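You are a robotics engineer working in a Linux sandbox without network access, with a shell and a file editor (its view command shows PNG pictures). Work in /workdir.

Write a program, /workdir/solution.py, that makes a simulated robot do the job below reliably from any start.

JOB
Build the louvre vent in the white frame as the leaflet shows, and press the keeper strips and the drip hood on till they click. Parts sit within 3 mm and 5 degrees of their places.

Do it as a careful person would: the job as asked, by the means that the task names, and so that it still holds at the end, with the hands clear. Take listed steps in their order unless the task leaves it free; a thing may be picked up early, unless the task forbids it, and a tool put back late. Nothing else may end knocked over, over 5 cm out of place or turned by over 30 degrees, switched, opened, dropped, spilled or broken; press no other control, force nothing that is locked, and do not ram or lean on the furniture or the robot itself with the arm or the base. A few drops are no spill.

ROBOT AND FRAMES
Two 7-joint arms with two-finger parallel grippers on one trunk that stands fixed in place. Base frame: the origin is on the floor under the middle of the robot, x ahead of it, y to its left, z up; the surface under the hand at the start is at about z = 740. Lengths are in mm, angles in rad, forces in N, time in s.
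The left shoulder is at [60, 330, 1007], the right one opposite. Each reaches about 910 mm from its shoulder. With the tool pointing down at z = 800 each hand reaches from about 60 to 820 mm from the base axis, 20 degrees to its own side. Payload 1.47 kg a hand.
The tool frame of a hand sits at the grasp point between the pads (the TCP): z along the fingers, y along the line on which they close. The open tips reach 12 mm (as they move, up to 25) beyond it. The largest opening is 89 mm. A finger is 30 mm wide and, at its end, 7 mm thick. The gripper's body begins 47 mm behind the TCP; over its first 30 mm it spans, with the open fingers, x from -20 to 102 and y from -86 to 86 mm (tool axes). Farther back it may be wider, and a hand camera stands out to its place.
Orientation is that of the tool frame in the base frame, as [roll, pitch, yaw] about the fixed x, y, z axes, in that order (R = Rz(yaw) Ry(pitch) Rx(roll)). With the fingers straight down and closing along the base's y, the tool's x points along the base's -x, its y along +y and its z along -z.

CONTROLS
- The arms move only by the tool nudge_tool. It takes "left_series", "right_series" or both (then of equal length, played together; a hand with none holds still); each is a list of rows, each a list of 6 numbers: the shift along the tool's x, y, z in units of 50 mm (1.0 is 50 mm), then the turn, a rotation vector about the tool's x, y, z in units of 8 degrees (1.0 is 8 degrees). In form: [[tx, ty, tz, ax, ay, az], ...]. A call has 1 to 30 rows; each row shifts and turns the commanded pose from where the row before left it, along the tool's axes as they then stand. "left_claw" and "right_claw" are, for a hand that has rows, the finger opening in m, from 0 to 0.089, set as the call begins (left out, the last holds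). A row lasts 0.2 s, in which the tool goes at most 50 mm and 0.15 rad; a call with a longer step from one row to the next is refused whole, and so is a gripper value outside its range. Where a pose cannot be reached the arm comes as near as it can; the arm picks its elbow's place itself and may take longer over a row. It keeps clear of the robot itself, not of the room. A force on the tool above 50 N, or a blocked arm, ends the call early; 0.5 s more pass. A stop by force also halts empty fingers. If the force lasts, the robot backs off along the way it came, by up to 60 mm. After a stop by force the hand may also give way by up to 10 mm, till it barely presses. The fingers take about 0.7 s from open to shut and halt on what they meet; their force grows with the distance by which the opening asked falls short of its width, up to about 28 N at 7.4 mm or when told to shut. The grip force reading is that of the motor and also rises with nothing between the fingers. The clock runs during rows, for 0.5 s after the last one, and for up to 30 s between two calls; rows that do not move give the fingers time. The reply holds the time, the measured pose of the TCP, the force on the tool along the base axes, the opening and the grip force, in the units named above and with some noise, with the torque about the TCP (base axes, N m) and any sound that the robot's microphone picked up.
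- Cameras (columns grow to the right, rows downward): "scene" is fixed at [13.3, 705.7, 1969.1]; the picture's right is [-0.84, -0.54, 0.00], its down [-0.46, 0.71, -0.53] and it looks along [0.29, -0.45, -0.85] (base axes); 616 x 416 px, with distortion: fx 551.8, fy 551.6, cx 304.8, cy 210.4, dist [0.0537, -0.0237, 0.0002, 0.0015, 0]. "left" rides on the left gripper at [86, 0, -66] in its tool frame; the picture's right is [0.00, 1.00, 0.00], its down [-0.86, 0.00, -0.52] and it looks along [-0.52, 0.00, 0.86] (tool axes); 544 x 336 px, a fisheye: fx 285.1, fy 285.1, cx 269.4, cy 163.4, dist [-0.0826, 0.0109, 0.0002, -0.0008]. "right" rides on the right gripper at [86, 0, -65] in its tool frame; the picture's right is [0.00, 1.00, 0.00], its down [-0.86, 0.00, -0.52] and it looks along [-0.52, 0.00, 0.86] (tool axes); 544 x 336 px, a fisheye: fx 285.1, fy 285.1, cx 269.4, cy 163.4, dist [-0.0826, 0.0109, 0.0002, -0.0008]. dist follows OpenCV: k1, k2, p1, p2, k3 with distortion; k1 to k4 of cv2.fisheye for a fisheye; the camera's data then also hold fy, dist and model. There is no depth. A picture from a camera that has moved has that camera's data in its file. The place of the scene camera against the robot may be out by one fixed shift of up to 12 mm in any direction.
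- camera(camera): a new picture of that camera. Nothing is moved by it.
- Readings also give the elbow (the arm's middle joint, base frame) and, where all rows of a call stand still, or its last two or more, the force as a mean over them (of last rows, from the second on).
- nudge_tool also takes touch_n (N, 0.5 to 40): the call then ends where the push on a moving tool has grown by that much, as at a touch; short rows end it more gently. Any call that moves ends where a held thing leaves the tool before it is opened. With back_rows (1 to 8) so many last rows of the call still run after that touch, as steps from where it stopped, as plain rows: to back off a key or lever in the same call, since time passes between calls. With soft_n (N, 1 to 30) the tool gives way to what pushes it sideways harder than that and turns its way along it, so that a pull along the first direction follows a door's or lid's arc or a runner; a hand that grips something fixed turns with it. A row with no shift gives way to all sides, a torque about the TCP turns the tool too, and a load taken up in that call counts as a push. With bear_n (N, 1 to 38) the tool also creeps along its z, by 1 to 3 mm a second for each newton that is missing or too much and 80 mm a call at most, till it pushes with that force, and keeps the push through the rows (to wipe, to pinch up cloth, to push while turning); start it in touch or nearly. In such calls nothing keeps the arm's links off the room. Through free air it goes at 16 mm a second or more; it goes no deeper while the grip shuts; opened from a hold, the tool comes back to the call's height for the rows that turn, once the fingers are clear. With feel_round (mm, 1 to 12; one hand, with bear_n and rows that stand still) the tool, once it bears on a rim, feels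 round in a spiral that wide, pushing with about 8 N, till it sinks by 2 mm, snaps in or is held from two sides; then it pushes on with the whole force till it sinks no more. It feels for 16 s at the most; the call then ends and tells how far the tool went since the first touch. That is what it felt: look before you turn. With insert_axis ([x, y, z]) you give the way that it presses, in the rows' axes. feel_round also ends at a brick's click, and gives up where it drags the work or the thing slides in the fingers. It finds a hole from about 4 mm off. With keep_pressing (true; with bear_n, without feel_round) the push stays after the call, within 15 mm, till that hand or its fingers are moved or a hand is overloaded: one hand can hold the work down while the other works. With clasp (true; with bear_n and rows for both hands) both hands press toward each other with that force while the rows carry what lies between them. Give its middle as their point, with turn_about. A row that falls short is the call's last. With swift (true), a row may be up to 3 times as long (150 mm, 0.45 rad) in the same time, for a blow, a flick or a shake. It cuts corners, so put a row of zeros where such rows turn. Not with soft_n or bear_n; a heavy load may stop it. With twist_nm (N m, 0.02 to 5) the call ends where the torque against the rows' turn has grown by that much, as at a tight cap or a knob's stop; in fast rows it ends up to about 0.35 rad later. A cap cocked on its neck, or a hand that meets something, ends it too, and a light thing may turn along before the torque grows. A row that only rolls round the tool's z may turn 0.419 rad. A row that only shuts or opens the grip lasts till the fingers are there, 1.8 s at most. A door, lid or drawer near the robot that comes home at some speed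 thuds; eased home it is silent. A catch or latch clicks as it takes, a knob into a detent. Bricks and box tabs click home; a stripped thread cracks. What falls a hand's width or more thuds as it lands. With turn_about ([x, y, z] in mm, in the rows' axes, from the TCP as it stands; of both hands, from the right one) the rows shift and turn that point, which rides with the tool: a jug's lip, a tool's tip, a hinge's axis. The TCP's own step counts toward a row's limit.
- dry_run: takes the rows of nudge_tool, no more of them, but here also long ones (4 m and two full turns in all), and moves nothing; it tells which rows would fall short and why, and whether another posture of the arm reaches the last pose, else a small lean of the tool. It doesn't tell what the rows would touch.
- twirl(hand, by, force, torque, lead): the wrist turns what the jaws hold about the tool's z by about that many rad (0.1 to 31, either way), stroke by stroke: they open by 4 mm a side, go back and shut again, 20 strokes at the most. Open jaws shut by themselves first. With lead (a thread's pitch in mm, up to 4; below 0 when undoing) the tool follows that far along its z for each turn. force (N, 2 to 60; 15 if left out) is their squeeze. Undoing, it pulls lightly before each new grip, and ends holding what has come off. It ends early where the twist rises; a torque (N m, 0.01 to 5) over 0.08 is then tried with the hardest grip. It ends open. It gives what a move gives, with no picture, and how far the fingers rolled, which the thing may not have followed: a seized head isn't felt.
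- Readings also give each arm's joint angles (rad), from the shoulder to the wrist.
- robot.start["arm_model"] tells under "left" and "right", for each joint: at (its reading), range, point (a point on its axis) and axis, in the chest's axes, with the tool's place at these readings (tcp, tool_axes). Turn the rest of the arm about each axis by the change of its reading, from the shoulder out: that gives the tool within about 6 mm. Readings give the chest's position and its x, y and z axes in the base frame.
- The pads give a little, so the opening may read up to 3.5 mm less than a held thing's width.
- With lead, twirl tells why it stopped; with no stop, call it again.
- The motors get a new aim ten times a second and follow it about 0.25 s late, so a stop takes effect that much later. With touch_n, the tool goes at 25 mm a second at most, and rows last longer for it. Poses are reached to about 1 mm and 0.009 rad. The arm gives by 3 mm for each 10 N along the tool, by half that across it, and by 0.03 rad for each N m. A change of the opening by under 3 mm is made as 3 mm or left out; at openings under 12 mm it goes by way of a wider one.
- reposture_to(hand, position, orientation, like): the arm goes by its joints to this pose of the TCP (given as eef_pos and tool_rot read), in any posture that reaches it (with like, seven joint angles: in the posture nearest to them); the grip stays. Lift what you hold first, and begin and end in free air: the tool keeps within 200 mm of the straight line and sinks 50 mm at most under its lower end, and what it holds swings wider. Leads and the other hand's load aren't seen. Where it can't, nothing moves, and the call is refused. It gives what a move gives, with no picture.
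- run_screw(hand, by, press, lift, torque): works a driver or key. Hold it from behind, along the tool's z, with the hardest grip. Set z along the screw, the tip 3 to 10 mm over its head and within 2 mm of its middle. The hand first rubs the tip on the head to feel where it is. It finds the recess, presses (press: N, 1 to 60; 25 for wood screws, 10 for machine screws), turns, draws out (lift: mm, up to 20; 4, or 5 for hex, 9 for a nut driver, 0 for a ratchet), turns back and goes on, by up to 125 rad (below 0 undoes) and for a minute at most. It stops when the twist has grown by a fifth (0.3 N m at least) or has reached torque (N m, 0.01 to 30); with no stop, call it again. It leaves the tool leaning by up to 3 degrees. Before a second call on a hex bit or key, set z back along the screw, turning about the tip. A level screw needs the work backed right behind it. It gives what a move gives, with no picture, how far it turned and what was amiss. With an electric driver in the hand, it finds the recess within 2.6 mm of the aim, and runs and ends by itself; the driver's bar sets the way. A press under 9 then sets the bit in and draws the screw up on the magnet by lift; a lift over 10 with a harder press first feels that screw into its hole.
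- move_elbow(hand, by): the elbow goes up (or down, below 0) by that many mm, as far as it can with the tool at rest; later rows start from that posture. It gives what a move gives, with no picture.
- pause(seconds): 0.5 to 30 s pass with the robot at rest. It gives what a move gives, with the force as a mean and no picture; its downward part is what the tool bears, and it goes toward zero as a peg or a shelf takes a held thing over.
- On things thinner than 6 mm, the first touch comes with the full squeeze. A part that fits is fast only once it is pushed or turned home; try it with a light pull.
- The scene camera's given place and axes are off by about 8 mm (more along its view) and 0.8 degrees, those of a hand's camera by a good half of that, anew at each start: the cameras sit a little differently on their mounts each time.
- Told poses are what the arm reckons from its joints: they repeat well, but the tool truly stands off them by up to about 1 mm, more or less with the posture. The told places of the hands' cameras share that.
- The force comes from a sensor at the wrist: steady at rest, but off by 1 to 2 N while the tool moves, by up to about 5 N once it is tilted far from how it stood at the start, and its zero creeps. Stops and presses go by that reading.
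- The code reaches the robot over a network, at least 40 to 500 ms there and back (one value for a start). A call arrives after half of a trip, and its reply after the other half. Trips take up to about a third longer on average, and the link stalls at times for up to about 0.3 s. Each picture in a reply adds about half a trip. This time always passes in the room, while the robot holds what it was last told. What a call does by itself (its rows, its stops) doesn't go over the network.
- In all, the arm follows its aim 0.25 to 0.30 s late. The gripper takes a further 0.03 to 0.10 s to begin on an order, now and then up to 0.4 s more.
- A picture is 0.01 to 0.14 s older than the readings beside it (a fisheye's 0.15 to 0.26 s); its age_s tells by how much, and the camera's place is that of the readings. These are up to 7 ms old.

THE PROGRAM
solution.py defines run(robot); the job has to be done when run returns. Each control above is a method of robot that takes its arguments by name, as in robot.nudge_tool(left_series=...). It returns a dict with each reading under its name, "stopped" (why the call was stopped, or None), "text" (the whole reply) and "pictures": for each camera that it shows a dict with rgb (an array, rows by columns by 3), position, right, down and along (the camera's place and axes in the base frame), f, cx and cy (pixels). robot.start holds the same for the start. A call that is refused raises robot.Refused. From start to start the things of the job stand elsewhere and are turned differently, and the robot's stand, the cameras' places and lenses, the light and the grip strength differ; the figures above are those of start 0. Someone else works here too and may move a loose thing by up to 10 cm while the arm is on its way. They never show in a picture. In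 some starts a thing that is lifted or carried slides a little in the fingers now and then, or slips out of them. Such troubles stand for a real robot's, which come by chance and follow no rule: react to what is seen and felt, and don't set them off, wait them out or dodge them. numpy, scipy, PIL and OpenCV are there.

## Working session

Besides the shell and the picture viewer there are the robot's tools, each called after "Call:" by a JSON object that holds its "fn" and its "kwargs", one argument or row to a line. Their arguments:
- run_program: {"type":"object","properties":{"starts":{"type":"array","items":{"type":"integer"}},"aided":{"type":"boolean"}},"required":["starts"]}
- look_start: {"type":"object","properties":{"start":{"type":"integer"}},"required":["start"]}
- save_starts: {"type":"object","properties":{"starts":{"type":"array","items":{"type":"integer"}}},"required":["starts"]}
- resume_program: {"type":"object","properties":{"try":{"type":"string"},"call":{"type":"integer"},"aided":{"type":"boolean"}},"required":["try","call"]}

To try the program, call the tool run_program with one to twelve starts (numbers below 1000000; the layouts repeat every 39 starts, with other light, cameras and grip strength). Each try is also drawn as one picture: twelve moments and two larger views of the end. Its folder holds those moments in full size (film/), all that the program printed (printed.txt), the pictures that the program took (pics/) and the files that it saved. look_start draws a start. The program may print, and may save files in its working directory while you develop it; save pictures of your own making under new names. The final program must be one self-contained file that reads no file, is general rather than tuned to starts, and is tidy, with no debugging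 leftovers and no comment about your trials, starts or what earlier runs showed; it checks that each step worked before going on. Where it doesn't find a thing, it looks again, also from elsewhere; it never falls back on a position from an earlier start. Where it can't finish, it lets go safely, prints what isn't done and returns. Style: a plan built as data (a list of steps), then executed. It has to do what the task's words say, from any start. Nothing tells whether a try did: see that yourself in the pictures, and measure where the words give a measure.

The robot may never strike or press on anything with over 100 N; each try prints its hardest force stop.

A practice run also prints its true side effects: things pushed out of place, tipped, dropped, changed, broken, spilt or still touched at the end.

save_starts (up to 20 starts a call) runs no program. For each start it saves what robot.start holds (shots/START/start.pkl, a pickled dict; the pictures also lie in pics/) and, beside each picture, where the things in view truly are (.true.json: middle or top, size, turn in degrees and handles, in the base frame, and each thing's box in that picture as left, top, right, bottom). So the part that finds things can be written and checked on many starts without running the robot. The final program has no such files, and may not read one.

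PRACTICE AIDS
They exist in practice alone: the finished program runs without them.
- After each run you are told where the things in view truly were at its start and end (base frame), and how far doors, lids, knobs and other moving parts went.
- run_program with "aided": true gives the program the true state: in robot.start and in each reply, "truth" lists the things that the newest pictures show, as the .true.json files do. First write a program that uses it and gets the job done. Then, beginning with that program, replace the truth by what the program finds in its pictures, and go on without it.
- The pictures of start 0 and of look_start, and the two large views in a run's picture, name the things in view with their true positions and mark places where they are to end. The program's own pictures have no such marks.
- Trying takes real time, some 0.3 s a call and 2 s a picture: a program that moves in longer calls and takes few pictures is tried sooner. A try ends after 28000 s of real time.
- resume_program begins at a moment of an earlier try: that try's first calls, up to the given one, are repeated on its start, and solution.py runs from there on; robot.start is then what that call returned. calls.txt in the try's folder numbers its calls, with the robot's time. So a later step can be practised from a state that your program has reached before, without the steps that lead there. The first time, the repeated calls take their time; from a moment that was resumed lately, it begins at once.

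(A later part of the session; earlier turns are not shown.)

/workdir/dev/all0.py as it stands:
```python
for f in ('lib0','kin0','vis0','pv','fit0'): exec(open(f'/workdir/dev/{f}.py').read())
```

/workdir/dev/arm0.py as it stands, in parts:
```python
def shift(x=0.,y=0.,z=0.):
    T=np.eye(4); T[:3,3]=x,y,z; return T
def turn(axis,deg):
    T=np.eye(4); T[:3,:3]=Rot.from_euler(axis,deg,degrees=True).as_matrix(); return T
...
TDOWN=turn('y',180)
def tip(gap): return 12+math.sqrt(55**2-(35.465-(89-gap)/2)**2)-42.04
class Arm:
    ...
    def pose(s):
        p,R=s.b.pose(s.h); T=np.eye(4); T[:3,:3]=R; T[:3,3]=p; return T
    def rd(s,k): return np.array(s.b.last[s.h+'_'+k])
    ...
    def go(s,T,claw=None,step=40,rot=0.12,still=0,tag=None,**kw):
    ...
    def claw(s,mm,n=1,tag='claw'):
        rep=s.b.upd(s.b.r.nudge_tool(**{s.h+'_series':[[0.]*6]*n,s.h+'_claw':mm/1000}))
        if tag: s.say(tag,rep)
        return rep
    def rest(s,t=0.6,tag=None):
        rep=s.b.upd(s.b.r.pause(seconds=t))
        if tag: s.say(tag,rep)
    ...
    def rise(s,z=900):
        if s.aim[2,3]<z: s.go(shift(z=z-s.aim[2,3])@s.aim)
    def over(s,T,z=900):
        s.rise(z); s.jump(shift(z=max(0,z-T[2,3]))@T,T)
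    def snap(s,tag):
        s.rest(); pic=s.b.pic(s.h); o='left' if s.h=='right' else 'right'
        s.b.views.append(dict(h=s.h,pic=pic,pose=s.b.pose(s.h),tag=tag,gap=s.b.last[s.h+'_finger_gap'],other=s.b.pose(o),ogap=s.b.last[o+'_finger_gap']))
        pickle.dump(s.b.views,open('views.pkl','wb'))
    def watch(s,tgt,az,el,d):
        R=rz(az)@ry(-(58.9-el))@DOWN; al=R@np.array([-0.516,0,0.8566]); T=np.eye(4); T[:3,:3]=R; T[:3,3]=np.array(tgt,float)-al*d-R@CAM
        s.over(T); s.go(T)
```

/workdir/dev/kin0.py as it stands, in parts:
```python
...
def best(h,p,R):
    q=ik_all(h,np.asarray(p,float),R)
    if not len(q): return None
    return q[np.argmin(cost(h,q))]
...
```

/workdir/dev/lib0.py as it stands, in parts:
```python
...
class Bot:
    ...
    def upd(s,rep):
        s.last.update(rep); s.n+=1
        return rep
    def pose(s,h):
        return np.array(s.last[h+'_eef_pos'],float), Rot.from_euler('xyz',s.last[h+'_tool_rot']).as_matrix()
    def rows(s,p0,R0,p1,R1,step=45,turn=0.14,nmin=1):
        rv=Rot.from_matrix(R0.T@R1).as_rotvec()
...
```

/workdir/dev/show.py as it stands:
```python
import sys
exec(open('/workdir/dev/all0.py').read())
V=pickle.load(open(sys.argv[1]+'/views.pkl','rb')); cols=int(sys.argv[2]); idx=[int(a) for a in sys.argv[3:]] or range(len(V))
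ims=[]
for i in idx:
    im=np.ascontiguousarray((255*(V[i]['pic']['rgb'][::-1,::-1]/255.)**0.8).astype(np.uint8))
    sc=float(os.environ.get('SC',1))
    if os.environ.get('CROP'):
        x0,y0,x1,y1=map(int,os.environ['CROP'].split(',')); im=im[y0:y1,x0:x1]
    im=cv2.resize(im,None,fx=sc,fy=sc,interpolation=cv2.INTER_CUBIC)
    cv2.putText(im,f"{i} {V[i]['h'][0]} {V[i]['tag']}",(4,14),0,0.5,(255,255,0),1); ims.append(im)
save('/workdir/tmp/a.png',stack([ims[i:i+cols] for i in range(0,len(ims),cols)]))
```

Call:
{"fn": "resume_program", "kwargs": {
  "try": "014_start1",
  "call": 139
}}

```text
start 1: the program ran to its end; ended at 274 s after 47 calls; force stops 0; side effects: none; picture: runs/015_start1/film.png
truly, at the start (base frame, mm): insect screen middle [520.0, -265.0, 748.0], turned 67.0 degrees; black slat comb middle [531.0, -26.0, 767.0], turned -90.0 degrees; black slat comb middle [531.0, -78.0, 767.0], turned -90.0 degrees; louvre slat middle [431.0, 405.0, 764.0], turned -90.0 degrees; louvre slat middle [461.0, 405.0, 764.0], turned -90.0 degrees; louvre slat middle [491.0, 405.0, 764.0], turned -90.0 degrees; louvre slat middle [521.0, 405.0, 764.0], turned -90.0 degrees; louvre slat middle [551.0, 405.0, 764.0], turned -90.0 degrees; louvre slat middle [581.0, 405.0, 764.0], turned -90.0 degrees; louvre slat middle [611.0, 405.0, 764.0], turned -90.0 degrees; white keeper strip middle [660.0, 409.0, 746.0], turned 6.0 degrees; white keeper strip middle [767.0, 430.0, 746.0], turned -23.0 degrees; drip hood middle [746.0, -222.0, 747.0], turned 14.0 degrees; label middle [579.0, 665.0, 815.0], turned -90.0 degrees
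truly, at the end (base frame, mm): insect screen middle [565.0, 135.0, 761.0], turned 90.0 degrees; black slat comb middle [567.0, 223.0, 777.0], turned -90.0 degrees; black slat comb middle [566.0, 47.0, 777.0], turned -90.0 degrees; louvre slat middle [431.0, 405.0, 764.0], turned -90.0 degrees; louvre slat middle [461.0, 405.0, 764.0], turned -90.0 degrees; louvre slat middle [491.0, 405.0, 764.0], turned -90.0 degrees; louvre slat middle [521.0, 405.0, 764.0], turned -90.0 degrees; louvre slat middle [551.0, 405.0, 764.0], turned -90.0 degrees; louvre slat middle [581.0, 405.0, 764.0], turned -90.0 degrees; louvre slat middle [611.0, 405.0, 764.0], turned -90.0 degrees; white keeper strip middle [567.0, 223.0, 803.0], turned -90.0 degrees; white keeper strip middle [767.0, 430.0, 746.0], turned -23.0 degrees; drip hood middle [746.0, -222.0, 747.0], turned 14.0 degrees; leaflet middle [840.0, 54.0, 873.0], turned -89.0 degrees
tool's z of"])
   cmd -20.1 z -0.61 [-14.8   3.8  33.3] [ 0.16  0.69 -0.01]  (["left joints allow a turn about the tool's z of: [0.524, -6.283]"], ["left joints allow a turn about the tool's z of"])
   cmd -22.1 z -0.61 [-16.4   4.4  36.6] [ 0.18  0.75 -0.01]  (["left joints allow a turn about the tool's z of: [0.524, -6.283]"], ["left joints allow a turn about the tool's z of"])
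l in p [486.1 223.2 833.4] e [ 0.6  -0.3  11.99  0.09 -0.11 -0.21] F [0.7 0.  0.8] M [ 0.01  0.11 -0.01] g 0.0 21.9 stopped in row 10 (left hand): the force on the tool changed by as muc 
(["left joints allow a turn about the tool's z of: [0.873, -5.934]", "stopped in row 10 (left hand): the force on the tool changed by as much as was asked; the commanded pose now lies on the row's line, as far along as the tool got"], ["left joints allow a turn about the tool's z of", 'stopped in row 10 (left hand)'])
   cmd -0.0 z -0.01 [ 0.5 -0.3  0.6] [ 0.03  0.11 -0.01]  (["left joints allow a turn about the tool's z of: [0.873, -5.934]"], ["left joints allow a turn about the tool's z of"])
   cmd -2.0 z -0.11 [-1.3  0.2  5.1] [0.05 0.16 0.01]  (["left joints allow a turn about the tool's z of: [0.873, -5.934]"], ["left joints allow a turn about the tool's z of"])
   cmd -4.0 z -0.11 [-2.2  0.2  9.7] [0.03 0.21 0.02]  (["left joints allow a turn about the tool's z of: [0.873, -5.934]"], ["left joints allow a turn about the tool's z of"])
   cmd -6.0 z -0.11 [-4.7  0.6 14.8] [0.06 0.25 0.04]  (["left joints allow a turn about the tool's z of: [0.873, -5.934]"], ["left joints allow a turn about the tool's z of"])
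   cmd -8.0 z -0.21 [-7.1  1.3 20.2] [0.09 0.29 0.05]  (["left joints allow a turn about the tool's z of: [0.873, -5.934]"], ["left joints allow a turn about the tool's z of"])
   cmd -10.0 z -0.41 [-9.5  2.3 25.5] [0.1  0.33 0.05]  (["left joints allow a turn about the tool's z of: [0.873, -5.934]"], ["left joints allow a turn about the tool's z of"])
   cmd -12.0 z -0.51 [-12.    3.1  30.8] [0.14 0.37 0.05]  (["left joints allow a turn about the tool's z of: [0.873, -5.934]"], ["left joints allow a turn about the tool's z of"])
   cmd -14.0 z -0.51 [-14.4   3.8  36. ] [0.16 0.41 0.05]  (["left joints allow a turn about the tool's z of: [0.873, -5.934]"], ["left joints allow a turn about the tool's z of"])
   cmd -16.0 z -0.61 [-17.9   3.7  42. ] [0.16 0.45 0.07]  (["left joints allow a turn about the tool's z of: [0.873, -5.934]"], ["left joints allow a turn about the tool's z of"])
```

```bash
cd /workdir; python3 - <<'E'
s=open('dev/lib0.py').read()
s=s.replace("""        s.last.update(rep); s.n+=1
""","""        s.last.update(rep); s.n+=1
        ex=[l for l in rep['text'].split('\\n') if l.strip() and not l.startswith(('left_','right_','time_s','chest','left joints','right joints','stopped in row'))]
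        if ex: print('      TEXT',rep['time_s'],ex)
""")
open('dev/lib0.py','w').write(s)
E
cat > dev/e9.py <<'E'
FR=shift(565.5,135,740)
def press(A,T,z0,n=14):
    for i in range(n):
        rep=A.go(shift(z=-z0-i*1.5)@T,still=2)
        print('   cmd %.1f'%(-z0-i*1.5),'z %.2f'%(A.pose[2,3]-T[2,3]),A.rd('ft_force'),A.rd('torque'),rep['stopped'] or '')
        if A.rd('ft_force')[2]>30: break
def keeper(L,R,x,y,yaw,side):
    G=shift(z=4+tip(19))@TDOWN
    A=shift(x,y,740)@turn('z',yaw+90)@G
    M=FR@shift(0.3,88.5*side,59.9)@G
    L.over(A,880); L.go(shift(z=20)@A,claw=34,still=2); L.go(A,touch_n=4,step=5,tag='down'); L.claw(0,tag=None)
    L.go(shift(z=25)@A,step=10); L.rest(tag='up')
    L.over(M,880); L.go(shift(z=8)@M,tag='above')
    L.go(shift(z=-12)@M,touch_n=3,step=2,tag='in'); L.rest(tag='rest'); print('  depth',(L.pose-M)[:3,3])
    press(L,M,(M-L.aim)[2,3])
    L.claw(30); L.rise()
def run(robot):
    b=Bot(robot); L=Arm(b,'left'); R=Arm(b,'right')
    keeper(L,R,660,409,6,1)
    L.over(shift(400,400,950)@TDOWN)
    def c(t,o):
        G=shift(o,0,1.5+15*abs(math.sin(math.radians(t))))@turn('y',t)@shift(z=tip(25))@TDOWN
        return G,[best('right',T[:3,3],T[:3,:3]) for T in (P@G,Q@G)]
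    P=shift(746,-222,740)@turn('z',14); Q=FR@shift(108.5+7.6,0,59)@turn('z',-90)
    for t in (0,10,20,30,40):
        for o in (0,20,40): print(t,o,[q is not None for q in c(t,o)[1]],end='; ')
    # relay
    G=shift(0,0,1.5+tip(25))@TDOWN
    A=P@G; R.over(A); R.go(shift(z=20)@A,claw=42,still=2); R.snap('hood pre'); R.go(A,touch_n=4,step=5,tag='down'); R.claw(0)
    R.go(shift(z=25)@A,step=10); R.rest(tag='up'); R.snap('hood held')
    P=shift(560,-130,740)@turn('z',-90)
    A=P@G; R.over(A); R.go(shift(z=10)@A); R.go(shift(z=-3)@A,touch_n=3,step=3,tag='set'); R.claw(42); R.over(shift(400,-330,950)@TDOWN)
    L.over(A); L.go(shift(z=20)@A,claw=42,still=2); L.snap('hood pre'); L.go(A,touch_n=4,step=5,tag='down'); L.claw(0)
    L.go(shift(z=25)@A,step=10); L.rest(tag='up'); L.snap('hood held')
    M=Q@G; L.over(M); L.go(shift(z=8)@M,tag='above'); R.watch((674,135,800),60,25,220); R.snap('above'); L.snap('above')
    L.go(shift(z=-15)@M,touch_n=3,step=2,tag='in'); L.rest(tag='rest'); print('  depth',(L.pose-M)[:3,3]); R.snap('touch')
    press(L,M,(M-L.aim)[2,3],20); R.snap('pressed')
    L.claw(40); L.rise(); R.snap('free')
E
cat dev/lib0.py dev/kin0.py dev/arm0.py dev/e9.py > solution.py
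```

```text
(no output)
```

Call:
{"fn": "resume_program", "kwargs": {
  "try": "011_start1",
  "call": 86
}}

```text
start 1: the program ran to its end; ended at 283 s after 92 calls; force stops 0; side effects: none; picture: runs/016_start1/film.png
truly, at the start (base frame, mm): insect screen middle [520.0, -265.0, 748.0], turned 67.0 degrees; black slat comb middle [531.0, -26.0, 767.0], turned -90.0 degrees; black slat comb middle [531.0, -78.0, 767.0], turned -90.0 degrees; louvre slat middle [431.0, 405.0, 764.0], turned -90.0 degrees; louvre slat middle [461.0, 405.0, 764.0], turned -90.0 degrees; louvre slat middle [491.0, 405.0, 764.0], turned -90.0 degrees; louvre slat middle [521.0, 405.0, 764.0], turned -90.0 degrees; louvre slat middle [551.0, 405.0, 764.0], turned -90.0 degrees; louvre slat middle [581.0, 405.0, 764.0], turned -90.0 degrees; louvre slat middle [611.0, 405.0, 764.0], turned -90.0 degrees; white keeper strip middle [660.0, 409.0, 746.0], turned 6.0 degrees; white keeper strip middle [767.0, 430.0, 746.0], turned -23.0 degrees; drip hood middle [746.0, -222.0, 747.0], turned 14.0 degrees; label middle [579.0, 665.0, 815.0], turned -90.0 degrees
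truly, at the end (base frame, mm): insect screen middle [565.0, 135.0, 761.0], turned 90.0 degrees; black slat comb middle [567.0, 223.0, 777.0], turned -90.0 degrees; black slat comb middle [566.0, 47.0, 777.0], turned -90.0 degrees; louvre slat middle [431.0, 405.0, 764.0], turned -90.0 degrees; louvre slat middle [461.0, 405.0, 764.0], turned -90.0 degrees; louvre slat middle [491.0, 405.0, 764.0], turned -90.0 degrees; louvre slat middle [521.0, 405.0, 764.0], turned -90.0 degrees; louvre slat middle [551.0, 405.0, 764.0], turned -90.0 degrees; louvre slat middle [581.0, 405.0, 764.0], turned -90.0 degrees; louvre slat middle [611.0, 405.0, 764.0], turned -90.0 degrees; white keeper strip middle [567.0, 223.0, 803.0], turned -90.0 degrees; white keeper strip middle [767.0, 430.0, 746.0], turned -23.0 degrees; drip hood middle [776.0, -305.0, 744.0], turned 24.0 degrees; leaflet middle [840.0, 54.0, 873.0], turned -89.0 degrees
ne']
r jump p [ 743.2 -227.5  901.2] e [183.2  -97.5    1.2    0.18   0.2  112.89] F [ 0.2 -0.3  0.5] M [ 0.03  0.03 -0.01] g 0.0 22.9 stopped (right hand): the held thing left the tool; the commanded pose ['heard: thud']
r set p [ 743.  -227.6  764.4] e [183.   -97.6    1.05   0.11   0.09 112.89] F [ 0.5 -0.3  0.4] M [ 0.02  0.07 -0.01] g 0.0 22.5  
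r claw p [ 742.9 -227.6  764.4] e [182.9  -97.6    1.05   0.11   0.09 112.89] F [0.1 0.2 0.3] M [-0.05  0.02 -0.01] g 41.6 0.1  
l down p [ 560.1 -129.9  766.4] e [ 0.1   0.1   0.05 -0.11 -0.03  0.01] F [ 0.5 -0.2  0.2] M [ 0.03  0.08 -0.01] g 42.0 0.1  
l claw p [ 560.1 -129.8  766.4] e [ 0.1   0.2   0.05 -0.11 -0.03  0.01] F [ 0.5 -0.1  0.2] M [ 0.02  0.08 -0.01] g 0.0 22.4  
l up p [ 560.2 -129.8  791.2] e [ 0.2   0.2  -0.15 -0.11 -0.03  0.01] F [ 0.5 -0.2  0. ] M [ 0.04  0.08 -0.01] g 0.0 23.3  
l above p [681.8 135.1 834. ] e [ 0.2   0.1   0.65 -0.11 -0.09  0.01] F [0.3 0.1 0.8] M [0.   0.06 0.  ] g 0.0 23.3  
l in p [682.5 135.6 819.7] e [ 0.9   0.6   9.35 -0.11 -0.03  0.01] F [ 2.   0.2 -0.6] M [ 0.02  0.04 -0.04] g 0.0 22.9 stopped in row 9 (left hand): the force on the tool changed by as much 
l rest p [682.4 135.2 820.5] e [ 0.8   0.2   0.8  -0.23 -0.26  0.01] F [ 4.1 -0.4 -1. ] M [ 0.03  0.04 -0.02] g 0.0 22.7  
  depth [ 0.8   0.2  -4.85]
   cmd -5.7 z -4.85 [ 4.1 -0.4 -1.1] [ 0.03  0.02 -0.03] 
   cmd -7.2 z -4.85 [ 3.7 -0.2  0.3] [ 0.06  0.05 -0.03] 
   cmd -8.7 z -6.25 [3.5 0.1 1.9] [ 0.04  0.07 -0.02] 
   cmd -10.2 z -7.75 [3.6 0.  1.9] [ 0.04  0.03 -0.02] 
   cmd -11.7 z -8.75 [ 2.9 -0.4  3. ] [ 0.03  0.07 -0.02] 
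   cmd -13.2 z -9.05 [3.1 0.2 4.2] [ 0.06  0.09 -0.03] 
   cmd -14.7 z -10.05 [2.9 0.5 5.9] [ 0.04  0.11 -0.01] 
   cmd -16.2 z -10.05 [1.4 1.  8.1] [ 0.05  0.18 -0.03] 
   cmd -17.7 z -10.05 [-0.4  1.6 11.1] [ 0.07  0.23 -0.02] 
   cmd -19.2 z -10.05 [-1.3  1.9 12.5] [ 0.07  0.26 -0.02] 
   cmd -20.7 z -10.05 [-3.1  2.5 15.5] [ 0.06  0.31 -0.02] 
   cmd -22.2 z -10.15 [-3.8  2.9 17. ] [ 0.06  0.36 -0.02] 
   cmd -23.7 z -10.15 [-5.7  3.3 19.9] [ 0.08  0.4  -0.03] 
   cmd -25.2 z -10.15 [-6.6  3.6 21.3] [ 0.07  0.42 -0.03] 
   cmd -26.7 z -10.15 [-8.3  4.3 24.1] [ 0.08  0.48 -0.04] 
   cmd -28.2 z -10.15 [-9.3  4.5 25.8] [ 0.1   0.5  -0.04] 
   cmd -29.7 z -10.15 [-10.9   5.1  28.7] [ 0.1   0.58 -0.05] 
   cmd -31.2 z -10.15 [-11.7   5.4  30.1] [ 0.11  0.61 -0.04] 
l claw p [683.1 134.8 816. ] e [ 1.5  -0.2  21.8   0.    0.38 -0.1 ] F [1.1 0.4 1.8] M [ 0.07  0.1  -0.02] g 41.2 0.0
```

```bash
cd /workdir; cut -c1-260 runs/016_start1/printed.txt | head -36; python3 dev/show.py runs/016_start1 3 0 1
```

```text
l down p [659.8 409.  768.8] e [-0.2   0.   -0.16 -0.11 -0.04  0.06] F [ 0.6 -0.2 -0.2] M [0.05 0.09 0.  ] g 33.5 0.1  
l up p [659.7 409.  793.9] e [-0.3   0.   -0.06 -0.11 -0.04  0.06] F [ 0.7 -0.1 -0.6] M [ 0.03  0.11 -0.01] g 18.9 28.4  
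l above p [565.6 222.8 837.1] e [-0.2  -0.7   0.24  0.09  0.11 -0.32] F [ 0.6 -0.1 -0.4] M [0.01 0.1  0.  ] g 18.9 28.0  
l in p [565.8 223.4 827.1] e [ 0.   -0.1  10.24  0.09  0.23 -0.21] F [0.7 0.  0.3] M [ 0.    0.1  -0.01] g 18.9 28.1 stopped in row 7 (left hand): the force on the tool changed by as much 
l rest p [565.8 223.4 827.1] e [ 0.   -0.1  -0.    0.09  0.23 -0.21] F [0.5 0.  0.1] M [ 0.    0.08 -0.01] g 18.9 27.5  
  depth [ 0.   -0.1  -1.76]
   cmd -1.8 z -1.76 [0.5 0.  0.2] [-0.01  0.09 -0.01] 
   cmd -3.3 z -1.76 [0.5 0.1 2.6] [ 0.    0.08 -0.01] 
   cmd -4.8 z -1.86 [-0.8  0.4  6.5] [ 0.02  0.12 -0.01] 
   cmd -6.3 z -1.76 [-0.8  0.2  8.1] [ 0.01  0.11 -0.01] 
   cmd -7.8 z -1.86 [-2.4  0.7 12.1] [ 0.02  0.16 -0.01] 
   cmd -9.3 z -1.96 [-3.3  1.  14.1] [ 0.03  0.18 -0.01] 
      TEXT 166.8 ['heard: snap']
   cmd -10.8 z -3.06 [-4.4  1.6 16.3] [ 0.07  0.24 -0.01] 
   cmd -12.3 z -3.06 [-5.2  2.  18.5] [ 0.06  0.28 -0.01] 
   cmd -13.8 z -3.06 [-7.2  2.6 22.7] [ 0.07  0.32 -0.01] 
   cmd -15.3 z -3.06 [-8.2  2.9 24.8] [ 0.08  0.35 -0.01] 
   cmd -16.8 z -3.26 [-8.6  2.6 27.8] [0.08 0.31 0.01] 
   cmd -18.3 z -3.86 [-8.6  2.6 28.2] [0.08 0.27 0.01] 
   cmd -19.8 z -4.86 [-9.4  2.8 29.5] [0.1  0.32 0.02] 
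   cmd -21.3 z -5.26 [-10.1   3.   31.3] [0.11 0.35 0.02] 
l claw p [567.5 222.5 823.5] e [ 1.7  -1.   15.9   0.32 -0.17 -0.21] F [0.4 0.  0.2] M [0.   0.07 0.  ] g 30.0 0.1  
0 0 [True, False]; 0 20 [True, False]; 0 40 [False, False]; 10 0 [False, False]; 10 20 [False, False]; 10 40 [False, False]; 20 0 [False, False]; 20 20 [False, True]; 20 40 [False, True]; 30 0 [False, True]; 30 20 [False, True]; 30 40 [False, True]; 40 0 [Fals
r claw p [ 747.2 -222.   772. ] e [ 1.2   0.    5.65  0.08 -0.22  0.19] F [-0.5 -0.5  6.5] M [0.04 0.08 0.  ] g 18.9 27.8  
r up p [ 745.4 -221.7  791. ] e [-0.6   0.3  -0.35 -0.12  0.09  0.19] F [0.4 0.2 0.2] M [-0.04  0.07 -0.01] g 16.8 27.5  
      TEXT 206.5 ['heard: thud', 'stopped (right hand): the held thing left the tool; the commanded pose is now the measured one']
r jump p [ 743.2 -227.5  901.2] e [183.2  -97.5    1.2    0.18   0.2  112.89] F [ 0.2 -0.3  0.5] M [ 0.03  0.03 -0.01] g 0.0 22.9 stopped (right hand): the held thing left the tool; the commanded pose ['heard: thud']
r set p [ 743.  -227.6  764.4] e [183.   -97.6    1.05   0.11   0.09 112.89] F [ 0.5 -0.3  0.4] M [ 0.02  0.07 -0.01] g 0.0 22.5  
r claw p [ 742.9 -227.6  764.4] e [182.9  -97.6    1.05   0.11   0.09 112.89] F [0.1 0.2 0.3] M [-0.05  0.02 -0.01] g 41.6 0.1  
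l down p [ 560.1 -129.9  766.4] e [ 0.1   0.1   0.05 -0.11 -0.03  0.01] F [ 0.5 -0.2  0.2] M [ 0.03  0.08 -0.01] g 42.0 0.1  
l claw p [ 560.1 -129.8  766.4] e [ 0.1   0.2   0.05 -0.11 -0.03  0.01] F [ 0.5 -0.1  0.2] M [ 0.02  0.08 -0.01] g 0.0 22.4  
l up p [ 560.2 -129.8  791.2] e [ 0.2   0.2  -0.15 -0.11 -0.03  0.01] F [ 0.5 -0.2  0. ] M [ 0.04  0.08 -0.01] g 0.0 23.3  
l above p [681.8 135.1 834. ] e [ 0.2   0.1   0.65 -0.11 -0.09  0.01] F [0.3 0.1 0.8] M [0.   0.06 0.  ] g 0.0 23.3  
l in p [682.5 135.6 819.7] e [ 0.9   0.6   9.35 -0.11 -0.03  0.01] F [ 2.   0.2 -0.6] M [ 0.02  0.04 -0.04] g 0.0 22.9 stopped in row 9 (left hand): the force on the tool changed by as much 
l rest p [682.4 135.2 820.5] e [ 0.8   0.2   0.8  -0.23 -0.26  0.01] F [ 4.1 -0.4 -1. ] M [ 0.03  0.04 -0.02] g 0.0 22.7  
  depth [ 0.8   0.2  -4.85]
```

View /workdir/tmp/a.png

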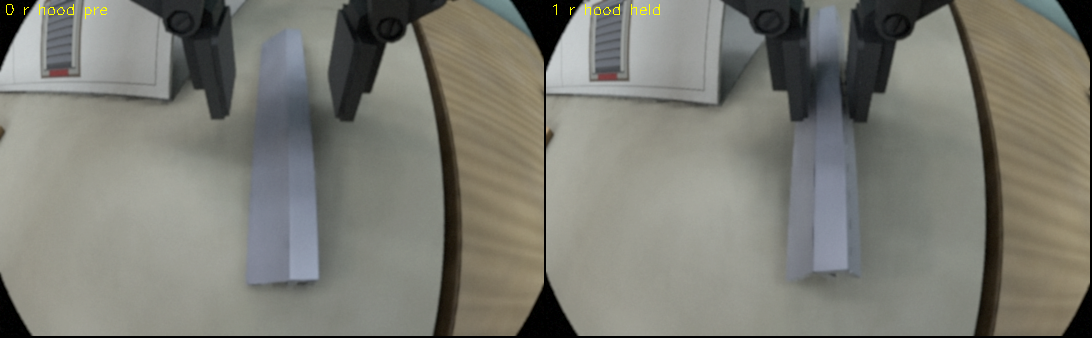

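```bash
cd /workdir; cat > dev/e10.py <<'E'
def run(robot):
    b=Bot(robot); L=Arm(b,'left'); R=Arm(b,'right')
    P=shift(746,-222,740)@turn('z',14)
    for i,(pre,ask) in enumerate([(0,22),(0,22),(0.5,22),(0,17),(-0.6,22),(0,0)]):
        G=shift(0,0,tip(33))@TDOWN
        A=P@G
        if i==0: R.over(A)
        R.go(shift(z=18)@A,claw=33,still=2); R.go(shift(z=-4)@A,touch_n=2.5,step=3,tag='down'); z=R.pose[2,3]
        R.go(shift(z=z-R.aim[2,3]-pre)@R.aim,still=2,tag='pre'); R.claw(ask); 
        R.go(shift(z=25)@A,step=10); R.rest(tag='up'); R.snap('hood held')
        R.go(shift(z=-4)@A,touch_n=2.5,step=3,tag='set'); R.claw(33)
        R.go(shift(z=18)@A)
E
cat dev/lib0.py dev/kin0.py dev/arm0.py dev/e10.py > solution.py
```

```text
(no output)
```

Call:
{"fn": "run_program", "kwargs": {
  "starts": [1]
}}

```text
start 1: the program ran to its end; ended at 97 s after 67 calls; force stops 0; side effects: none; picture: runs/017_start1/film.png
truly, at the start (base frame, mm): insect screen middle [520.0, -265.0, 748.0], turned 67.0 degrees; black slat comb middle [531.0, -26.0, 767.0], turned -90.0 degrees; black slat comb middle [531.0, -78.0, 767.0], turned -90.0 degrees; louvre slat middle [431.0, 405.0, 764.0], turned -90.0 degrees; louvre slat middle [461.0, 405.0, 764.0], turned -90.0 degrees; louvre slat middle [491.0, 405.0, 764.0], turned -90.0 degrees; louvre slat middle [521.0, 405.0, 764.0], turned -90.0 degrees; louvre slat middle [551.0, 405.0, 764.0], turned -90.0 degrees; louvre slat middle [581.0, 405.0, 764.0], turned -90.0 degrees; louvre slat middle [611.0, 405.0, 764.0], turned -90.0 degrees; white keeper strip middle [660.0, 409.0, 746.0], turned 6.0 degrees; white keeper strip middle [767.0, 430.0, 746.0], turned -23.0 degrees; drip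 hood middle [746.0, -222.0, 747.0], turned 14.0 degrees; label middle [579.0, 665.0, 815.0], turned -90.0 degrees
truly, at the end (base frame, mm): insect screen middle [520.0, -265.0, 748.0], turned 67.0 degrees; black slat comb middle [531.0, -26.0, 767.0], turned -90.0 degrees; black slat comb middle [531.0, -78.0, 767.0], turned -90.0 degrees; louvre slat middle [431.0, 405.0, 764.0], turned -90.0 degrees; louvre slat middle [461.0, 405.0, 764.0], turned -90.0 degrees; louvre slat middle [491.0, 405.0, 764.0], turned -90.0 degrees; louvre slat middle [521.0, 405.0, 764.0], turned -90.0 degrees; louvre slat middle [551.0, 405.0, 764.0], turned -90.0 degrees; louvre slat middle [581.0, 405.0, 764.0], turned -90.0 degrees; louvre slat middle [611.0, 405.0, 764.0], turned -90.0 degrees; white keeper strip middle [660.0, 409.0, 746.0], turned 6.0 degrees; white keeper strip middle [767.0, 430.0, 746.0], turned -23.0 degrees; drip hood middle [745.0, -222.0, 752.0], turned 14.0 degrees; leaflet middle [840.0, 54.0, 873.0], turned -89.0 degrees; tongued end channel middle [700.0, -547.0, 783.0], turned 86.0 degrees; mullion cap middle [861.0, -535.0, 747.0], turned -92.0 degrees
ght hand): the force on the tool changed by as muc 
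r pre p [ 745.5 -222.1  764.7] e [-0.5  -0.1   0.    0.03  0.01 -0.1 ] F [0.1 0.  0.6] M [-0.02  0.04 -0.01] g 32.8 0.1  
r claw p [ 747.3 -221.3  769.4] e [ 1.3   0.7   4.7   0.21 -0.48  0.01] F [ 0.1 -0.6  6.3] M [ 0.05  0.07 -0.01] g 20.8 15.1  
r up p [ 745.4 -222.   789.6] e [0.  0.  0.1 0.  0.  0. ] F [-0.2 -0.5  0.2] M [ 0.05 -0.03  0.  ] g 16.8 0.2  
r set p [ 745.5 -222.4  785. ] e [-0.5  -0.4  24.55 -0.03 -0.24 -0.1 ] F [ 0.3 -0.4  0.2] M [0.03 0.05 0.  ] g 16.8 0.0 stopped in row 4 (right hand): the force on the tool changed by as muc 
r claw p [ 745.6 -222.2  785.1] e [ 0.11 -0.2   0.1  -0.02  0.01 -0.02] F [ 0.3 -0.3  0.1] M [0.04 0.05 0.  ] g 32.8 0.1  
r down p [ 746.3 -221.9  777.9] e [ 0.3   0.1  17.45 -0.03 -0.24  0.01] F [ 0.2 -0.6  0.5] M [0.09 0.03 0.  ] g 32.8 0.0 stopped in row 4 (right hand): the force on the tool changed by as muc 
r pre p [ 746.4 -221.9  778.3] e [ 0.4   0.1  -0.2  -0.03 -0.24 -0.1 ] F [ 0.2 -0.5  0.4] M [0.07 0.04 0.  ] g 32.8 0.0  
r claw p [ 745.9 -221.8  779.4] e [-0.1   0.2   0.9   0.09  0.02  0.01] F [ 0.2 -0.8  1.4] M [ 0.02 -0.01  0.01] g 21.6 0.3  
r up p [ 746.2 -222.1  789.6] e [ 0.2  -0.1   0.15  0.09  0.02  0.01] F [-0.2 -0.2  0. ] M [ 0.02 -0.03  0.  ] g 21.6 0.1  
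r set p [ 745.7 -222.2  777.4] e [-0.3  -0.2  16.95  0.09  0.02  0.01] F [ 0.  -0.2  0.4] M [-0.02  0.01  0.01] g 21.6 0.1 stopped in row 7 (right hand): the force on the tool changed by as muc 
r claw p [ 745.8 -222.   778.4] e [-0.2   0.    1.    0.09  0.02  0.01] F [0.3 0.  0. ] M [0.   0.04 0.  ] g 32.8 0.1  
r down p [ 745.7 -221.9  764.8] e [-0.3   0.1   4.35  0.09  0.02  0.01] F [-0.1 -0.2  0.9] M [ 0.   -0.03 -0.01] g 32.8 0.1 stopped in row 8 (right hand): the force on the tool changed by as muc 
r pre p [ 745.7 -221.9  764.8] e [-0.3   0.1   0.    0.09  0.02  0.01] F [-0.2 -0.2  0.8] M [ 0.   -0.02 -0.01] g 32.8 0.0  
r claw p [ 745.8 -221.7  765.3] e [-0.2   0.3   0.5   0.09  0.02  0.01] F [-0.9  0.   3.1] M [-0.02  0.21 -0.03] g 14.8 27.7  
r up p [ 745.9 -221.7  788.9] e [-0.1   0.3  -0.55  0.09  0.02  0.01] F [-0.2 -0.4 -0.1] M [ 0.04 -0.02 -0.01] g 14.8 28.1  
r set p [ 745.9 -221.8  765.5] e [-0.1   0.2   5.05  0.09  0.02  0.01] F [ 0.4 -0.1  0.6] M [-0.02  0.01  0.  ] g 14.8 28.6 stopped in row 10 (right hand): the force on the tool changed by as mu 
r claw p [ 745.9 -221.8  765.5] e [-0.1   0.2  -0.    0.09  0.02  0.01] F [0.2 0.  0.5] M [-0.01  0.03  0.  ] g 32.8 0.0
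```

```bash
cd /workdir; cut -c1-140 runs/017_start1/printed.txt | head -22; SC=1.6 CROP=150,0,400,336 python3 dev/show.py runs/017_start1 4 0 1 2 3
```

```text
r down p [ 746.1 -221.8  764.7] e [ 0.1   0.2   4.25 -0.12  0.09  0.19] F [-0.3 -0.1  0.5] M [ 0.01 -0.02  0.  ] g 32.8 0.2 stopped in row 8
r pre p [ 746.2 -221.8  764.8] e [ 0.2   0.2   0.1  -0.23  0.06  0.19] F [-0.2  0.1  0.4] M [-0.01 -0.02  0.  ] g 32.8 0.0  
r claw p [ 746.7 -222.2  768.2] e [ 0.7  -0.2   3.5  -0.2  -0.05  0.3 ] F [-2.2 -0.3  6.3] M [0.05 0.   0.  ] g 22.0 10.5  
r up p [ 746.7 -222.   783.8] e [ 0.   -0.1  -0.2  -0.03  0.11 -0.  ] F [ 0.3 -0.3  0.3] M [ 0.04  0.06 -0.01] g 21.6 0.0  
r set p [ 746.2 -221.8  770.4] e [ 0.2   0.2   9.95 -0.12  0.09 -0.1 ] F [0. 0. 1.] M [0.02 0.04 0.01] g 21.6 0.1 stopped in row 6 (right ha
r claw p [ 746.2 -221.9  770.4] e [-0.1   0.06  0.   -0.08  0.1  -0.06] F [ 0.1 -0.2  0.6] M [0.02 0.02 0.  ] g 32.4 0.2  
r down p [ 746.6 -222.   764.9] e [ 0.6   0.    4.45 -0.12  0.09 -0.1 ] F [ 0.1 -0.1  0.8] M [-0.01  0.02 -0.01] g 32.4 0.0 stopped in row 8
r pre p [ 746.5 -222.   764.9] e [ 0.5   0.    0.   -0.12  0.09 -0.1 ] F [ 0.  -0.1  0.6] M [ 0.    0.01 -0.01] g 32.4 0.0  
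r claw p [ 745.6 -222.   765.2] e [-0.4   0.    0.3   0.03  0.01  0.01] F [-0.8  0.3  1.8] M [ 0.    0.02 -0.01] g 24.8 7.5 stopped in row 1
r up p [ 745.6 -220.8  788. ] e [ 0.    0.   -0.1  -0.03  0.11  0.  ] F [-0.2 -0.1  0.2] M [ 0.   -0.03 -0.01] g 22.0 0.1  
r set p [ 745.4 -221.8  769.9] e [-0.6   0.2   9.45  0.17  0.16  0.01] F [0.1 0.1 0.5] M [-0.03  0.02  0.  ] g 22.0 0.1 stopped in row 8 (ri
r claw p [ 745.4 -221.8  770. ] e [-0.46 -0.21  0.1   0.03  0.13  0.01] F [0.3 0.  0.5] M [-0.02  0.05  0.  ] g 33.1 0.1  
r down p [ 745.9 -221.9  764.7] e [-0.1   0.1   4.25  0.06  0.13  0.01] F [-0.1  0.2  0.7] M [-0.04  0.01 -0.02] g 33.1 0.0 stopped in row 8
r pre p [ 745.9 -221.9  764.7] e [-0.1   0.1   0.5   0.06  0.13  0.01] F [-0.2  0.   0.5] M [-0.01  0.   -0.02] g 33.1 0.2  
r claw p [ 745.9 -222.3  765.1] e [-0.1  -0.3   0.9   0.03  0.01 -0.1 ] F [ 1.3 -0.6  2.5] M [-0.03  0.06  0.01] g 25.2 18.3  
r up p [ 746.1 -222.4  788.9] e [ 0.1  -0.4  -0.55  0.03  0.01 -0.1 ] F [-0.2  0.  -0.1] M [-0.01 -0.02 -0.01] g 24.8 17.2  
r set p [ 745.8 -221.8  765.2] e [-0.2   0.2   4.75  0.03  0.01 -0.1 ] F [ 0.1 -0.1  0.9] M [-0.02  0.02  0.  ] g 24.8 17.4 stopped in row 1
r claw p [ 745.8 -221.8  765.1] e [-0.2   0.2  -0.1   0.03  0.01 -0.1 ] F [ 0.1 -0.1  0.4] M [ 0.    0.03 -0.01] g 32.8 0.1  
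r down p [ 745.5 -222.   764.7] e [-0.5   0.    4.25  0.03  0.01 -0.1 ] F [0.2 0.  1.1] M [-0.04  0.03  0.  ] g 32.8 0.0 stopped in row 8 (r
r pre p [ 745.5 -222.1  764.7] e [-0.5  -0.1   0.    0.03  0.01 -0.1 ] F [0.1 0.  0.6] M [-0.02  0.04 -0.01] g 32.8 0.1  
r claw p [ 747.3 -221.3  769.4] e [ 1.3   0.7   4.7   0.21 -0.48  0.01] F [ 0.1 -0.6  6.3] M [ 0.05  0.07 -0.01] g 20.8 15.1  
r up p [ 745.4 -222.   789.6] e [0.  0.  0.1 0.  0.  0. ] F [-0.2 -0.5  0.2] M [ 0.05 -0.03  0.  ] g 16.8 0.2  
```

View /workdir/tmp/a.png

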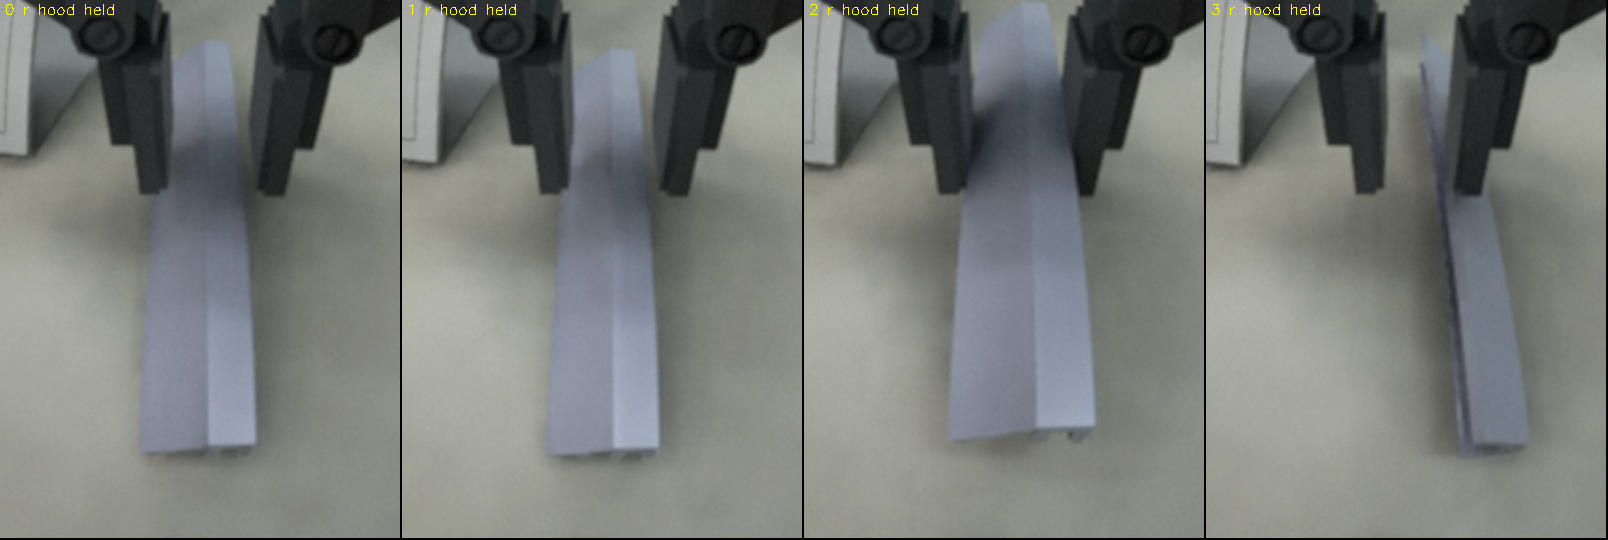

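```bash
cd /workdir; cat > dev/e10.py <<'E'
def run(robot):
    b=Bot(robot); L=Arm(b,'left'); R=Arm(b,'right')
    P=shift(714,-279,740)@turn('z',141) if abs(b.last['left_eef_pos'][0]-417.7)>0.5 else shift(746,-222,740)@turn('z',14)
    fl=0 if P[0,0]>0 else 180
    first=True
    for pre,roll,pitch in [(2,0,0),(2,0,0),(4,0,0),(4,0,0),(2,-0.7,0),(2,-0.7,0),(2,-1.5,0),(2,-1.5,0),(2,0.7,0),(2,0,10),(2,0,10),(2,0,20),(2,0,20),(2,0,30),(2,0,30),(0,0,30),(0,0,20),(0,0,10)]:
        G=turn('x',roll)@turn('z',fl)@shift(0,0,15*math.sin(math.radians(pitch)))@turn('y',-pitch)@shift(0,0,tip(33))@TDOWN
        A=P@G
        if first: R.over(A); first=False
        R.go(shift(z=18)@A,claw=31,still=2); R.go(shift(z=-4)@A,touch_n=2.5,step=3); z=R.pose[2,3]
        R.go(shift(z=z-R.aim[2,3]-pre)@R.aim,still=2); F=R.rd('ft_force'); z1=R.pose[2,3]; R.claw(22,tag=None); g=R.rd('finger_gap'),R.rd('grip_force'); z2=R.pose[2,3]
        R.go(shift(z=8)@A,step=5); R.rest()
        print(pre,roll,pitch,'touch %.1f %.1f %.1f'%(z-A[2,3],z1-z,z2-z),F,g[0],g[1],'->',R.rd('finger_gap'),R.rd('grip_force'))
        R.go(shift(z=-4)@A,touch_n=2.5,step=3); R.claw(31,tag=None)
        R.go(shift(z=18)@A)
E
cat dev/lib0.py dev/kin0.py dev/arm0.py dev/e10.py > solution.py
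```

```text
(no output)
```

Call:
{"fn": "run_program", "kwargs": {
  "starts": [1,6]
}}

```text
start 1: the program ran to its end; ended at 230 s after 163 calls; force stops 0; side effects: none; picture: runs/018_start1/film.png
truly, at the start (base frame, mm): insect screen middle [520.0, -265.0, 748.0], turned 67.0 degrees; black slat comb middle [531.0, -26.0, 767.0], turned -90.0 degrees; black slat comb middle [531.0, -78.0, 767.0], turned -90.0 degrees; louvre slat middle [431.0, 405.0, 764.0], turned -90.0 degrees; louvre slat middle [461.0, 405.0, 764.0], turned -90.0 degrees; louvre slat middle [491.0, 405.0, 764.0], turned -90.0 degrees; louvre slat middle [521.0, 405.0, 764.0], turned -90.0 degrees; louvre slat middle [551.0, 405.0, 764.0], turned -90.0 degrees; louvre slat middle [581.0, 405.0, 764.0], turned -90.0 degrees; louvre slat middle [611.0, 405.0, 764.0], turned -90.0 degrees; white keeper strip middle [660.0, 409.0, 746.0], turned 6.0 degrees; white keeper strip middle [767.0, 430.0, 746.0], turned -23.0 degrees; drip hood middle [746.0, -222.0, 747.0], turned 14.0 degrees; label middle [579.0, 665.0, 815.0], turned -90.0 degrees
truly, at the end (base frame, mm): insect screen middle [520.0, -265.0, 748.0], turned 67.0 degrees; black slat comb middle [531.0, -26.0, 767.0], turned -90.0 degrees; black slat comb middle [531.0, -78.0, 767.0], turned -90.0 degrees; louvre slat middle [431.0, 405.0, 764.0], turned -90.0 degrees; louvre slat middle [461.0, 405.0, 764.0], turned -90.0 degrees; louvre slat middle [491.0, 405.0, 764.0], turned -90.0 degrees; louvre slat middle [521.0, 405.0, 764.0], turned -90.0 degrees; louvre slat middle [551.0, 405.0, 764.0], turned -90.0 degrees; louvre slat middle [581.0, 405.0, 764.0], turned -90.0 degrees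; louvre slat middle [611.0, 405.0, 764.0], turned -90.0 degrees; white keeper strip middle [660.0, 409.0, 746.0], turned 6.0 degrees; white keeper strip middle [767.0, 430.0, 746.0], turned -23.0 degrees; drip hood middle [746.0, -219.0, 747.0], turned 15.0 degrees; leaflet middle [840.0, 54.0, 873.0], turned -89.0 degrees; tongued end channel middle [700.0, -547.0, 783.0], turned 86.0 degrees; mullion cap middle [861.0, -535.0, 747.0], turned -92.0 degrees
2 0 0 touch 0.4 -0.1 0.3 [-1.1 -0.2  3.1] 24.4 17.4 -> 17.9 1.4
2 0 0 touch 0.2 0.0 0.3 [ 0.5 -0.6  3. ] 24.8 18.0 -> 23.1 0.0
4 0 0 touch 0.4 -0.1 0.2 [-2.7 -0.4  5.9] 24.4 18.5 -> 24.4 18.1
4 0 0 touch 0.5 0.0 0.2 [-3.  -0.5  6. ] 24.4 17.4 -> 22.0 0.4
2 -0.7 0 touch 4.0 -0.9 -0.8 [0.9 0.6 2.6] 22.8 0.8 -> 22.4 0.1
2 -0.7 0 touch 0.5 0.0 0.6 [-1.2 -0.5  3.5] 24.4 17.8 -> 22.4 0.0
2 -1.5 0 touch 0.9 -0.1 1.8 [-1.  -0.3  3.5] 23.1 14.0 -> 22.4 0.5
2 -1.5 0 touch 0.9 -0.1 0.1 [-1.1 -0.6  3.5] 24.4 17.0 -> 21.6 0.0
2 0.7 0 touch 0.8 -0.1 1.8 [-1.2 -0.1  3.8] 23.1 13.4 -> 25.2 16.5
2 0 10 touch 0.4 0.0 0.5 [-1.  -0.4  3.2] 24.8 17.6 -> 22.0 0.0
2 0 10 touch 1.9 -1.6 1.6 [0.2 0.4 1.4] 22.4 10.7 -> 21.2 0.0
2 0 20 touch 0.4 0.0 3.6 [-0.8 -0.1  3.2] 21.6 22.7 -> 18.5 1.6
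2 0 20 touch 0.3 -0.1 0.6 [-0.9  0.   3. ] 24.8 17.7 -> 18.9 3.1
2 0 30 touch 2.8 -0.3 -0.1 [1.  0.3 2.9] 23.1 1.6 -> 22.4 0.0
2 0 30 touch 0.2 -0.1 0.4 [-0.9 -0.7  3.4] 24.8 17.0 -> 18.9 3.0
0 0 30 touch 0.4 0.0 0.5 [ 0.4 -0.4  0.5] 24.8 18.4 -> 22.8 0.1
0 0 20 touch 1.6 0.3 4.1 [ 0.4 -0.6  0. ] 20.0 0.0 -> 21.6 0.2
0 0 10 touch 0.3 0.0 0.4 [0.4 0.  0.9] 24.8 18.0 -> 22.0 0.0

start 6: the program ran to its end; ended at 252 s after 163 calls; force stops 0; side effects: none; picture: runs/018_start6/film.png
truly, at the start (base frame, mm): insect screen middle [439.0, -287.0, 748.0], turned 32.0 degrees; black slat comb middle [526.0, -51.0, 763.0], turned 93.0 degrees; black slat comb middle [481.0, -128.0, 767.0], turned -90.0 degrees; louvre slat middle [381.0, 355.0, 764.0], turned -90.0 degrees; louvre slat middle [411.0, 355.0, 764.0], turned -90.0 degrees; louvre slat middle [441.0, 355.0, 764.0], turned -90.0 degrees; louvre slat middle [471.0, 355.0, 764.0], turned -90.0 degrees; louvre slat middle [501.0, 355.0, 764.0], turned -90.0 degrees; louvre slat middle [531.0, 355.0, 764.0], turned -90.0 degrees; louvre slat middle [561.0, 355.0, 764.0], turned -90.0 degrees; white keeper strip middle [614.0, 413.0, 746.0], turned 4.0 degrees; white keeper strip middle [767.0, 414.0, 746.0], turned -165.0 degrees; drip hood middle [714.0, -279.0, 747.0], turned 141.0 degrees; leaflet middle [841.0, 23.0, 873.0], turned -104.0 degrees
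truly, at the end (base frame, mm): insect screen middle [439.0, -287.0, 748.0], turned 32.0 degrees; black slat comb middle [526.0, -51.0, 763.0], turned 93.0 degrees; black slat comb middle [481.0, -128.0, 767.0], turned -90.0 degrees; louvre slat middle [381.0, 355.0, 764.0], turned -90.0 degrees; louvre slat middle [411.0, 355.0, 764.0], turned -90.0 degrees; louvre slat middle [441.0, 355.0, 764.0], turned -90.0 degrees; louvre slat middle [471.0, 355.0, 764.0], turned -90.0 degrees; louvre slat middle [501.0, 355.0, 764.0], turned -90.0 degrees; louvre slat middle [531.0, 355.0, 764.0], turned -90.0 degrees; louvre slat middle [561.0, 355.0, 764.0], turned -90.0 degrees; white keeper strip middle [614.0, 413.0, 746.0], turned 4.0 degrees; white keeper strip middle [767.0, 414.0, 746.0], turned -165.0 degrees; drip hood middle [717.0, -283.0, 747.0], turned 139.0 degrees; mullion cap middle [811.0, -585.0, 747.0], turned -92.0 degrees; leaflet middle [841.0, 23.0, 873.0], turned -104.0 degrees; tongued end channel middle [650.0, -596.0, 783.0], turned 86.0 degrees
2 0 0 touch 0.4 -0.1 0.3 [-1.3  0.1  2.9] 24.5 17.5 -> 24.5 16.8
2 0 0 touch 3.1 -0.2 0.0 [-0.6 -0.5  2.6] 22.8 0.8 -> 22.4 0.1
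4 0 0 touch 0.6 -0.2 0.0 [-2.9 -0.1  5.8] 24.5 16.9 -> 21.6 0.0
4 0 0 touch 0.6 -0.1 0.2 [-3.5 -0.6  6.2] 25.2 16.4 -> 25.2 16.8
2 -0.7 0 touch 0.7 0.0 0.4 [-1.2 -0.2  3.3] 24.0 16.9 -> 21.9 0.6
2 -0.7 0 touch 2.2 -0.3 -1.0 [-0.7 -0.7  2.7] 24.5 16.8 -> 22.4 0.2
2 -1.5 0 touch 1.1 -0.1 1.3 [-1.2 -0.3  3. ] 23.6 14.7 -> 21.6 0.1
2 -1.5 0 touch 0.8 -0.1 -0.3 [-1.5 -0.5  3.2] 32.0 1.1 -> 21.9 0.0
2 0.7 0 touch 0.3 -0.2 0.4 [-1.1 -0.4  3. ] 24.5 17.7 -> 21.6 0.1
2 0 10 touch 0.5 -0.1 0.0 [-1.4 -0.2  3.2] 24.8 17.7 -> 21.6 0.3
2 0 10 touch 2.8 -0.5 3.6 [-0.8 -0.8  2.7] 20.4 4.9 -> 21.9 0.0
2 0 20 touch 1.8 -1.0 2.0 [-1.4 -0.7  2. ] 23.6 0.0 -> 22.4 0.1
2 0 20 touch 2.3 -0.6 1.7 [-1.1 -0.9  2.4] 21.9 10.0 -> 22.4 1.5
2 0 30 touch 1.1 0.0 0.4 [-2.2 -0.2  3. ] 24.8 17.6 -> 19.2 3.9
2 0 30 touch 1.0 -0.1 0.2 [-2.  -0.2  2.9] 24.8 17.5 -> 22.4 0.1
0 0 30 touch 1.0 0.0 2.0 [-0.9 -0.3  0. ] 26.0 1.3 -> 21.6 0.1
0 0 20 touch 0.7 0.0 3.4 [-0.5 -0.1  0.3] 26.0 0.2 -> 21.9 0.0
0 0 10 touch 0.4 0.0 0.4 [-0.3 -0.1  0.4] 24.8 16.5 -> 21.9 0.2
```

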